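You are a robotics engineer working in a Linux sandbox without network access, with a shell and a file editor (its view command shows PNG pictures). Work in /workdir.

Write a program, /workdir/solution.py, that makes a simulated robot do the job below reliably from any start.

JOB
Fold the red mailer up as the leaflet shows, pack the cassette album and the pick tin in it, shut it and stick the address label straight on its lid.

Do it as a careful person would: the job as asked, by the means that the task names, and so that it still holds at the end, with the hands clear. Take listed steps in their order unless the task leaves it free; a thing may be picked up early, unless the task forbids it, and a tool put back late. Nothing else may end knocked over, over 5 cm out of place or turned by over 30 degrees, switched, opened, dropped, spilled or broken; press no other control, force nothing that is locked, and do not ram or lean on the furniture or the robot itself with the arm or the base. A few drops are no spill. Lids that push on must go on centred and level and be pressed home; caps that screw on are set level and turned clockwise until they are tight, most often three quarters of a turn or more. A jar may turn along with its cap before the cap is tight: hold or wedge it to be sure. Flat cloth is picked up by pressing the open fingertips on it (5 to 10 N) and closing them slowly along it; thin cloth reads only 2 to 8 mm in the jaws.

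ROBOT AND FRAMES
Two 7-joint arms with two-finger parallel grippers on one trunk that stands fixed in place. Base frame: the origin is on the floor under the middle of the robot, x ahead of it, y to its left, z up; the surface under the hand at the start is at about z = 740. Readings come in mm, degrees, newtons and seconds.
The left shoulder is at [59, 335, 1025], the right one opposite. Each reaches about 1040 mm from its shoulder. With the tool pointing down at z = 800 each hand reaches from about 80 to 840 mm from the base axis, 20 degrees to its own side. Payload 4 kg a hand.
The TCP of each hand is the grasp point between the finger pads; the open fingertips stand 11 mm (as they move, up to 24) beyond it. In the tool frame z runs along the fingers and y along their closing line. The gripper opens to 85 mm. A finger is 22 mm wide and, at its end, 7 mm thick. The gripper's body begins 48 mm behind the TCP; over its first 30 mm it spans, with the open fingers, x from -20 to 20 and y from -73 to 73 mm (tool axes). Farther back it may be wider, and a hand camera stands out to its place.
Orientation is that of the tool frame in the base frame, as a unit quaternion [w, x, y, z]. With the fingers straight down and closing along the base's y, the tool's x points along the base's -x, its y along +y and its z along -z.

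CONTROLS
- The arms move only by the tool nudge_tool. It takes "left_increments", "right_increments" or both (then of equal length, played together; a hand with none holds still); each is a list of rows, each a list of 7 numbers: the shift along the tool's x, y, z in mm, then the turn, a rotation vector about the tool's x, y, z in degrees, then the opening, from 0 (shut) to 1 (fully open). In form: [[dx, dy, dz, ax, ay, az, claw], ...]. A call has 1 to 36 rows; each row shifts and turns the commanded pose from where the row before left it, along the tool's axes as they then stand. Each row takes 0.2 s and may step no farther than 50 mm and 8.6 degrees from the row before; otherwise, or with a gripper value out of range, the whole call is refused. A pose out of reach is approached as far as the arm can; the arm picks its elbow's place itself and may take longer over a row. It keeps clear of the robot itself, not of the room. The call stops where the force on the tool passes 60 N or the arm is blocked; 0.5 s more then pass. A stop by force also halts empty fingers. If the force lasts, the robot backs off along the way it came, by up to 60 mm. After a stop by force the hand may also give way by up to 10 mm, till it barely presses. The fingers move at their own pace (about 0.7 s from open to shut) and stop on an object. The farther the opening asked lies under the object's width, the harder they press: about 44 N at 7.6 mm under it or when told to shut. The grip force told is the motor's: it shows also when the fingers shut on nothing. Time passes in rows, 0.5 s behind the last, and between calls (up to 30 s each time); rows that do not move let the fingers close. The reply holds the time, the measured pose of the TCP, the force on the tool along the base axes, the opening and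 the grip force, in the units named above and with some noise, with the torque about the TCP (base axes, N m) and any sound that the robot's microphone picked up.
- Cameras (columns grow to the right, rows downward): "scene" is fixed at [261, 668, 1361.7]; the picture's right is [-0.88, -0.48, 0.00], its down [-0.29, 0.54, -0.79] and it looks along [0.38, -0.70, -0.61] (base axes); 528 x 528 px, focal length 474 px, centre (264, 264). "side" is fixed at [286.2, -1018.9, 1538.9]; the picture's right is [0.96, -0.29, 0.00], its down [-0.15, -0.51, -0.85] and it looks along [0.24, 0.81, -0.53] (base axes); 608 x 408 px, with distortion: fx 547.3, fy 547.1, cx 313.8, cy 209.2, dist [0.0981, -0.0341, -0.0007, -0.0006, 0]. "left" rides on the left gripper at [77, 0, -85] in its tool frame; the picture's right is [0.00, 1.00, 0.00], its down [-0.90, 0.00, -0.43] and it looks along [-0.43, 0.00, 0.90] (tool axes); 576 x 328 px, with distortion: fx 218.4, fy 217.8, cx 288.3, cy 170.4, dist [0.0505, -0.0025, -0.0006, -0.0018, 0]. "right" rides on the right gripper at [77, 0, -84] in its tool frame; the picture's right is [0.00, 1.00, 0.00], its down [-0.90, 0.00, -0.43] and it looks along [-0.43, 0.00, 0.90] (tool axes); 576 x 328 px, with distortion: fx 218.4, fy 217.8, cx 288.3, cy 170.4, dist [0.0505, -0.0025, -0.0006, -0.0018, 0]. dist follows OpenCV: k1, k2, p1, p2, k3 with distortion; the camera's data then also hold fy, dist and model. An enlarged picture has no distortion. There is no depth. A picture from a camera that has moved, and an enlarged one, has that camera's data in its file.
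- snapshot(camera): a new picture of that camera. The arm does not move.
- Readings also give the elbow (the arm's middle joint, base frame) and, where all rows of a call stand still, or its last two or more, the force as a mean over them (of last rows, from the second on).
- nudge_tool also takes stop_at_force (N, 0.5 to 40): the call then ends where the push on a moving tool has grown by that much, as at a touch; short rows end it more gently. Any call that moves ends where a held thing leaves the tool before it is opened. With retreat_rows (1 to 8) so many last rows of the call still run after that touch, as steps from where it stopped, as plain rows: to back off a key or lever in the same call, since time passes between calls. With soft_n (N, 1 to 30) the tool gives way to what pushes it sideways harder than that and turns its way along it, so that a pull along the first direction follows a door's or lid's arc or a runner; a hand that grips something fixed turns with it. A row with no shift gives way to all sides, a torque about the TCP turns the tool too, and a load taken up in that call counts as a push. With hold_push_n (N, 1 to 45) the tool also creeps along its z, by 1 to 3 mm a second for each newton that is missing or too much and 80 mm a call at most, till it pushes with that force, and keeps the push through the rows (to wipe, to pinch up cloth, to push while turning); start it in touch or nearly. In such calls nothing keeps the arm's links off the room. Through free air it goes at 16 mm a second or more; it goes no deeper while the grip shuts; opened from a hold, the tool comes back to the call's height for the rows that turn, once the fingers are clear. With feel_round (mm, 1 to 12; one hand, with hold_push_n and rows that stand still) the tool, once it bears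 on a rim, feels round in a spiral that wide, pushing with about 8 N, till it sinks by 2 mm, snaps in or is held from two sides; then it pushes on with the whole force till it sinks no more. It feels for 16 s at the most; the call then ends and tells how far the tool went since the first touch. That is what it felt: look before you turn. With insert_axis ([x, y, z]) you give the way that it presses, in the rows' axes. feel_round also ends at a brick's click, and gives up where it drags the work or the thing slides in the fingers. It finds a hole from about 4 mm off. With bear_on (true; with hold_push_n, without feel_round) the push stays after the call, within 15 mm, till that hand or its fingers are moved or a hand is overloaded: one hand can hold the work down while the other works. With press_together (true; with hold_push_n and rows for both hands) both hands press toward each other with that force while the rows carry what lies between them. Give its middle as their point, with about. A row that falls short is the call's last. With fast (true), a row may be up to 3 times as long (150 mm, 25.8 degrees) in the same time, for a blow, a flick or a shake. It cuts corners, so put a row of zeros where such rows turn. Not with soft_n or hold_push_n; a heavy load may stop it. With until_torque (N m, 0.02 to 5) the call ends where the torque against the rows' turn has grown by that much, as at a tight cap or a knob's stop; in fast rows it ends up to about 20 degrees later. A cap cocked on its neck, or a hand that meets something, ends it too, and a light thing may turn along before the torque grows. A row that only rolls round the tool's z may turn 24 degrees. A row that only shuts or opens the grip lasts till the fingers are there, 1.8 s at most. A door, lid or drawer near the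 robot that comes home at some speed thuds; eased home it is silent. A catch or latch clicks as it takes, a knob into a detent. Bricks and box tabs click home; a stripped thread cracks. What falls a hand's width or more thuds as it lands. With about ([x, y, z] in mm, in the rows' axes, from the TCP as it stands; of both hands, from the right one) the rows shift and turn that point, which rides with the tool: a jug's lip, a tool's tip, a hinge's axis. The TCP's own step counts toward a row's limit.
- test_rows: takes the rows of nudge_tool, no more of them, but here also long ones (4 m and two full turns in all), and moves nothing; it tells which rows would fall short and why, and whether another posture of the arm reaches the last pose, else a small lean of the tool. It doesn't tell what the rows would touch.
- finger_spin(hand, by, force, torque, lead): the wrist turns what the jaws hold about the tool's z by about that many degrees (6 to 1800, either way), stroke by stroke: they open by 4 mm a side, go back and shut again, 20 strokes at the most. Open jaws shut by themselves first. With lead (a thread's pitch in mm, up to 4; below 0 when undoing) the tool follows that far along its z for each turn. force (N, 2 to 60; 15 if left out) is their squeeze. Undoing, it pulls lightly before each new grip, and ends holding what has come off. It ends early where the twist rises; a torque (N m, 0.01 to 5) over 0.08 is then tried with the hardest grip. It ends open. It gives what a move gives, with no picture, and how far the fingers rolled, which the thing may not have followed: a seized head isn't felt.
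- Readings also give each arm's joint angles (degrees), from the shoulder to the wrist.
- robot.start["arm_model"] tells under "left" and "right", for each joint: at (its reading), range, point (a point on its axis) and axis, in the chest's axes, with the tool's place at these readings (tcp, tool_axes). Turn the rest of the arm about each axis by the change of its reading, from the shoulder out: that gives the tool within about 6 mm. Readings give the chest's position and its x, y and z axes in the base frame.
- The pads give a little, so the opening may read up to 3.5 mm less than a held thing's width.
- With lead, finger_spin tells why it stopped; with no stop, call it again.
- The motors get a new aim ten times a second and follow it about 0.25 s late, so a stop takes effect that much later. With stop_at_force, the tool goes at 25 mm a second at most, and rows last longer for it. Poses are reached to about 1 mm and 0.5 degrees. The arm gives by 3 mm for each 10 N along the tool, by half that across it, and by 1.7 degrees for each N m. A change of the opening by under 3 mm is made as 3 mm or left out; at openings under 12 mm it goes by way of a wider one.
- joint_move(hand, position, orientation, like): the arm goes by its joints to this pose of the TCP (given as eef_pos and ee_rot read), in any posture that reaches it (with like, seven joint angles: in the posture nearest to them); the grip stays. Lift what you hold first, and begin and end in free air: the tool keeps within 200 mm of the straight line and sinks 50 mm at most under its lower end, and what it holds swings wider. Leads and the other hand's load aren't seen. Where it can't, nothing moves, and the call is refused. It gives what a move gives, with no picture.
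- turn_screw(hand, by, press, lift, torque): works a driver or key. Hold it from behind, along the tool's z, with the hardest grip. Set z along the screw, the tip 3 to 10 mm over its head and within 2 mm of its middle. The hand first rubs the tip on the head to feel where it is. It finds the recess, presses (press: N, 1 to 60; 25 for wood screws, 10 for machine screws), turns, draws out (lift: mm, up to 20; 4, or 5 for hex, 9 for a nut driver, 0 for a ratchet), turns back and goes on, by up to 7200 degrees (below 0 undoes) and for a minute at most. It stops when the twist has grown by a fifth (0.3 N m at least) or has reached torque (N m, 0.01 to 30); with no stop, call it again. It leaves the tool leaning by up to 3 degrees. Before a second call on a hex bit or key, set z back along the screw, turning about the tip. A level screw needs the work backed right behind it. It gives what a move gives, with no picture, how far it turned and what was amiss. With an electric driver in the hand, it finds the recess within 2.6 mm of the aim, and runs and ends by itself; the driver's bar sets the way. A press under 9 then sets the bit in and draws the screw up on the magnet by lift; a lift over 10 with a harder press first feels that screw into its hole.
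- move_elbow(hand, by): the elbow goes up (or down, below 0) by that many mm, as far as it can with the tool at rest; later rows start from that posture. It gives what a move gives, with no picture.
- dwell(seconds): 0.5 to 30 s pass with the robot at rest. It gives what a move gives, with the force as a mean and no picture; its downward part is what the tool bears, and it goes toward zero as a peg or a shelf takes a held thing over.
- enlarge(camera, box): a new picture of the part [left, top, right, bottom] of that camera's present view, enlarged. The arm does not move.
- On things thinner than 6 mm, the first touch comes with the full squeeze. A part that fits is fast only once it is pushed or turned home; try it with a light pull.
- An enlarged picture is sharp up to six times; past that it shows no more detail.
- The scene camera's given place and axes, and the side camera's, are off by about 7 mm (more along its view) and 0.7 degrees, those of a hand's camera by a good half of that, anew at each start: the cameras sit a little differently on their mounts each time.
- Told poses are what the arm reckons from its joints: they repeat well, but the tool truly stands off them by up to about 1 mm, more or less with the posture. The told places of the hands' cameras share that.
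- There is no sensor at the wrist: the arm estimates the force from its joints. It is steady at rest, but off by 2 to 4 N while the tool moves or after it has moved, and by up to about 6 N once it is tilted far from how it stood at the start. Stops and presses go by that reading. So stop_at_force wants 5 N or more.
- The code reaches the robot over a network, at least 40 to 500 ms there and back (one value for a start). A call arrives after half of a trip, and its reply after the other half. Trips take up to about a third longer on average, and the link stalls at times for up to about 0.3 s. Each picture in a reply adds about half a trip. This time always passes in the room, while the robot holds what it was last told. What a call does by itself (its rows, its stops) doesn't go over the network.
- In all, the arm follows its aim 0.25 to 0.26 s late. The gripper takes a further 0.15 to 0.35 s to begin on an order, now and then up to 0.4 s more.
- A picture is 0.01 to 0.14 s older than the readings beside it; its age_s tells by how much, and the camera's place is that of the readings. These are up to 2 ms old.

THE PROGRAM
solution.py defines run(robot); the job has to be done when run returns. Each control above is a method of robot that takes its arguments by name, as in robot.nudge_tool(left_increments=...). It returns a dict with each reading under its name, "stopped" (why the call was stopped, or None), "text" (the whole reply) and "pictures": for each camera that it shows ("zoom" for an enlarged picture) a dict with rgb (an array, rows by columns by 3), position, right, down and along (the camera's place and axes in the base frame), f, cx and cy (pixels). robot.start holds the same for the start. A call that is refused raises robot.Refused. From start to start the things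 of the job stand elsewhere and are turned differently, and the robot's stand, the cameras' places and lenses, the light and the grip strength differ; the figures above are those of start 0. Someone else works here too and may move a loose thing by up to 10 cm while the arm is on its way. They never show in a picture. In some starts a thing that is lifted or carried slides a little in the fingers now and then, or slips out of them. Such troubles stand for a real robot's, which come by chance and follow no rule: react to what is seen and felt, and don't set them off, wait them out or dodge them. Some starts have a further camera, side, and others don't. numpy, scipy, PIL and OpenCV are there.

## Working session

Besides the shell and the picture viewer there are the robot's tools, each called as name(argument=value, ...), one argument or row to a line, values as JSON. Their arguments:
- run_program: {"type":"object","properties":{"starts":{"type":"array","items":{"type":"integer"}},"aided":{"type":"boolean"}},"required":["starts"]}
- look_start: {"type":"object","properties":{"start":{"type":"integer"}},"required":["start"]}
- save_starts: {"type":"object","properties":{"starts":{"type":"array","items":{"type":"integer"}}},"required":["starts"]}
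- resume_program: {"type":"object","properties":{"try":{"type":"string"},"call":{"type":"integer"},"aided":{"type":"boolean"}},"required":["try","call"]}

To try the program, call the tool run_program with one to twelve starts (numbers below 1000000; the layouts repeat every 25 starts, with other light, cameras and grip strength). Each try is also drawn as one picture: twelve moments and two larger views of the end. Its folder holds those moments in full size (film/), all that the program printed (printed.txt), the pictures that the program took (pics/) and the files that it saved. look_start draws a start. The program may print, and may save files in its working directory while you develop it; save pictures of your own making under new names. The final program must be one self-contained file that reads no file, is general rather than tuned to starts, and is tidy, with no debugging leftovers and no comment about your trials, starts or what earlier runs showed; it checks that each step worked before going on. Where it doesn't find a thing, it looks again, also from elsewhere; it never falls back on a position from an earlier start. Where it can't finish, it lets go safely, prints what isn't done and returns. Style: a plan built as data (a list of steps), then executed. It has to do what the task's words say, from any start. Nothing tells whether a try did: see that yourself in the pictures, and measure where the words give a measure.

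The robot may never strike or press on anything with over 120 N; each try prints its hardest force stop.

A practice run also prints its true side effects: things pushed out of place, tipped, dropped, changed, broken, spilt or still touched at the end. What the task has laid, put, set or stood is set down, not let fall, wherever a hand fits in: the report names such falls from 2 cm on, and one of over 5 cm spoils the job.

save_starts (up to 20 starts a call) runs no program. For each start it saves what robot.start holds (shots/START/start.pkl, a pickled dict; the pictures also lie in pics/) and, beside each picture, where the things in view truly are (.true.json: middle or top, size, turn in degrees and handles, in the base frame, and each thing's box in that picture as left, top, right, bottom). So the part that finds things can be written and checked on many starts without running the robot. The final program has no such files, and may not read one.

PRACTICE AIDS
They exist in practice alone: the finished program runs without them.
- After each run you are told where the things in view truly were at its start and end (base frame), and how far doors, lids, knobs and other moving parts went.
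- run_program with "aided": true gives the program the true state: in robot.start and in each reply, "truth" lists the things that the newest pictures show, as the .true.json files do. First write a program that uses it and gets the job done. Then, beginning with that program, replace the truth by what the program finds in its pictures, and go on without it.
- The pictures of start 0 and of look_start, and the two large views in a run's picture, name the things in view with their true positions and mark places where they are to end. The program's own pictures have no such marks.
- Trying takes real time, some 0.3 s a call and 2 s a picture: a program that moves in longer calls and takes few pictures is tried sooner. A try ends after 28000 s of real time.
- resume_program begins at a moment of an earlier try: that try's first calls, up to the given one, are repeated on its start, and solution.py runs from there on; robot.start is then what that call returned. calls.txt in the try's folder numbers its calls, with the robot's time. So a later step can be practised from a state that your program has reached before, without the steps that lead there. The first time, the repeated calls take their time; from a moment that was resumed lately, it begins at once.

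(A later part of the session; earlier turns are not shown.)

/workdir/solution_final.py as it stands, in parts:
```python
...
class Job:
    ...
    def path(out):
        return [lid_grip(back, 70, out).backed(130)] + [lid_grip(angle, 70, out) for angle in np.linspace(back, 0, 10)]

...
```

run_program(
  starts=[324],
)

```text
start 324: the program ran to its end; ended at 1045 s after 427 calls; force stops 0; side effects: none; picture: runs/104_start324/film.png
truly, at the start (base frame, mm): red mailer middle [614.0, 78.0, 741.0], turned -111.0 degrees; cassette album middle [706.0, 371.0, 774.0], turned -108.0 degrees; red mailer inside top [617.0, 77.0, 743.0], turned -111.0 degrees; pick tin middle [634.0, 357.0, 750.0], turned -98.0 degrees; address label middle [763.0, -253.0, 816.0], turned -124.0 degrees; red mailer right inner wall middle [553.0, -82.0, 741.0], turned to 0.0 degrees (shut 90.0, open 0.0); red mailer right wall top middle [563.0, -56.0, 741.0], turned to 0.0 degrees (shut 90.0, open 0.0); red mailer right outer wall middle [573.0, -29.0, 741.0], turned to -0.0 degrees (shut 90.0, open 0.0); red mailer right front ear middle [502.0, 4.0, 741.0], turned to -0.0 degrees (shut 90.0, open 0.0); red mailer right back ear middle [648.0, -51.0, 741.0], turned to 0.0 degrees (shut 90.0, open 0.0); red mailer left front ear middle [579.0, 207.0, 741.0], turned to -0.0 degrees (shut 90.0, open 0.0); red mailer left inner wall middle [674.0, 238.0, 741.0], turned to 0.0 degrees (shut 90.0, open 0.0); red mailer right lid wing middle [728.0, -67.0, 741.0], turned to 0.0 degrees (shut 90.0, open 0.0); red mailer left wall top middle [664.0, 212.0, 741.0], turned to 0.0 degrees (shut 90.0, open 0.0); red mailer left outer wall middle [654.0, 185.0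, 741.0], turned to -0.0 degrees (shut 90.0, open 0.0); red mailer front wall middle [540.0, 106.0, 741.0], turned to 0.0 degrees (shut 90.0, open 0.0)
truly, at the end (base frame, mm): red mailer middle [559.0, -11.0, 741.0], turned -88.0 degrees; cassette album middle [548.0, -14.0, 751.0], turned -87.0 degrees; red mailer inside top [563.0, -11.0, 743.0], turned -88.0 degrees; pick tin middle [553.0, -23.0, 770.0], turned -87.0 degrees; address label middle [565.0, -11.0, 792.0], turned -88.0 degrees; red mailer right wall top middle [562.0, -97.0, 793.0], turned to 88.1 degrees (shut 90.0, open 0.0); red mailer right front ear middle [530.0, -98.0, 767.0], turned to 89.4 degrees (shut 90.0, open 0.0); red mailer left wall top middle [556.0, 74.0, 793.0], turned to 88.2 degrees (shut 90.0, open 0.0); red mailer right outer wall middle [562.0, -100.0, 767.0], turned to 89.4 degrees (shut 90.0, open 0.0); red mailer right inner wall middle [562.0, -93.0, 768.0], turned to 91.1 degrees (shut 90.0, open 0.0); red mailer left front ear middle [524.0, 73.0, 767.0], turned to 89.4 degrees (shut 90.0, open 0.0); red mailer right lid wing middle [568.0, -84.0, 772.0], turned to 103.3 degrees (shut 90.0, open 0.0); red mailer left outer wall middle [556.0, 77.0, 767.0], turned to 89.4 degrees (shut 90.0, open 0.0); red mailer right back ear middle [595.0, -95.0, 768.0], turned to 89.4 degrees (shut 90.0, open 0.0); red mailer left inner wall middle [556.0, 70.0, 768.0], turned to 91.0 degrees (shut 90.0, open 0.0); red mailer left lid wing middle [562.0, 62.0, 772.0], turned to 103.3 degrees (shut 90.0, open 0.0)
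truly, parts that move: red mailer right inner wall turns from 90 (shut) to 0 (open) degrees: 0 at the start, 0 to 109.2 on the way, 91.1 at the end; red mailer right wall top turns from 90 (shut) to 0 (open) degrees: 0 at the start, 0 to 93.1 on the way, 88.1 at the end; red mailer right outer wall turns from 90 (shut) to 0 (open) degrees: -0 at the start, -0 to 90.5 on the way, 89.4 at the end; red mailer right front ear turns from 90 (shut) to 0 (open) degrees: -0 at the start, -27.9 to 154.4 on the way, 89.4 at the end; red mailer right back ear turns from 90 (shut) to 0 (open) degrees: 0 at the start, 0 to 166.2 on the way, 89.4 at the end; red mailer left front ear turns from 90 (shut) to 0 (open) degrees: -0 at the start, -27.9 to 158.7 on the way, 89.4 at the end; red mailer left inner wall turns from 90 (shut) to 0 (open) degrees: 0 at the start, 0 to 109.5 on the way, 91 at the end; red mailer right lid wing turns from 90 (shut) to 0 (open) degrees: 0 at the start, 0 to 172 on the way, 103.3 at the end
```

```bash
cd /workdir && echo "printed=[$(cat runs/104_start324/printed.txt)] pics=$(ls runs/104_start324/pics/*.png | wc -l)"; cmp solution.py runs/104_start324/solution.py && echo same
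```

```text
printed=[] pics=107
same
```

View /workdir/runs/104_start324/film.png

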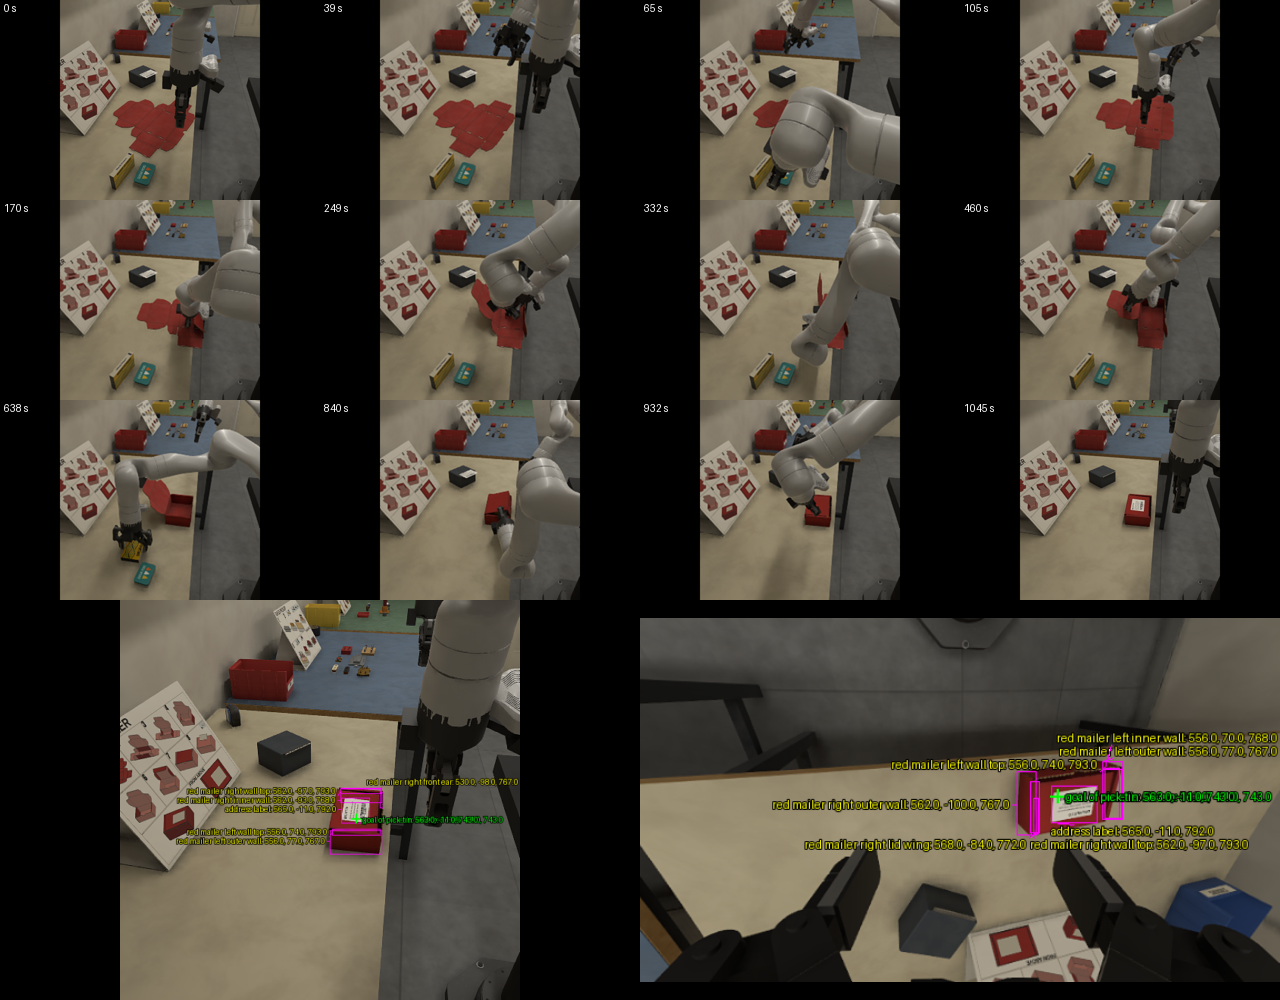

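```bash
cd /workdir && python3 - <<'E'
import glob,os,difflib
seq=lambda d:''.join(os.path.basename(f)[4] for f in sorted(glob.glob(d+'/pics/*.png')))
ref=seq('runs/099_start300')
for d in sorted(glob.glob('runs/099_start*')+glob.glob('runs/100_start*')+glob.glob('runs/104_start*')):
    s=seq(d)
    if s!=ref: print(d[-3:],len(s),[(t,a,b,s[c:e]) for t,a,b,c,e in difflib.SequenceMatcher(None,ref,s,autojunk=False).get_opcodes() if t!='equal'])
E
```

```text
301 107 [('insert', 14, 14, 'lll')]
307 115 [('insert', 68, 68, 'llllrlll'), ('insert', 90, 90, 'lrr')]
308 115 [('insert', 77, 77, 'llllrllllll')]
311 115 [('insert', 77, 77, 'llllrllllll')]
313 112 [('insert', 77, 77, 'llllrlll')]
315 101 [('delete', 19, 23, ''), ('insert', 98, 98, 'l')]
316 112 [('insert', 68, 68, 'llllrlll')]
317 105 [('insert', 98, 98, 'l')]
321 116 [('insert', 68, 68, 'llllrllllll'), ('insert', 98, 98, 'l')]
324 107 [('insert', 14, 14, 'lll')]
```

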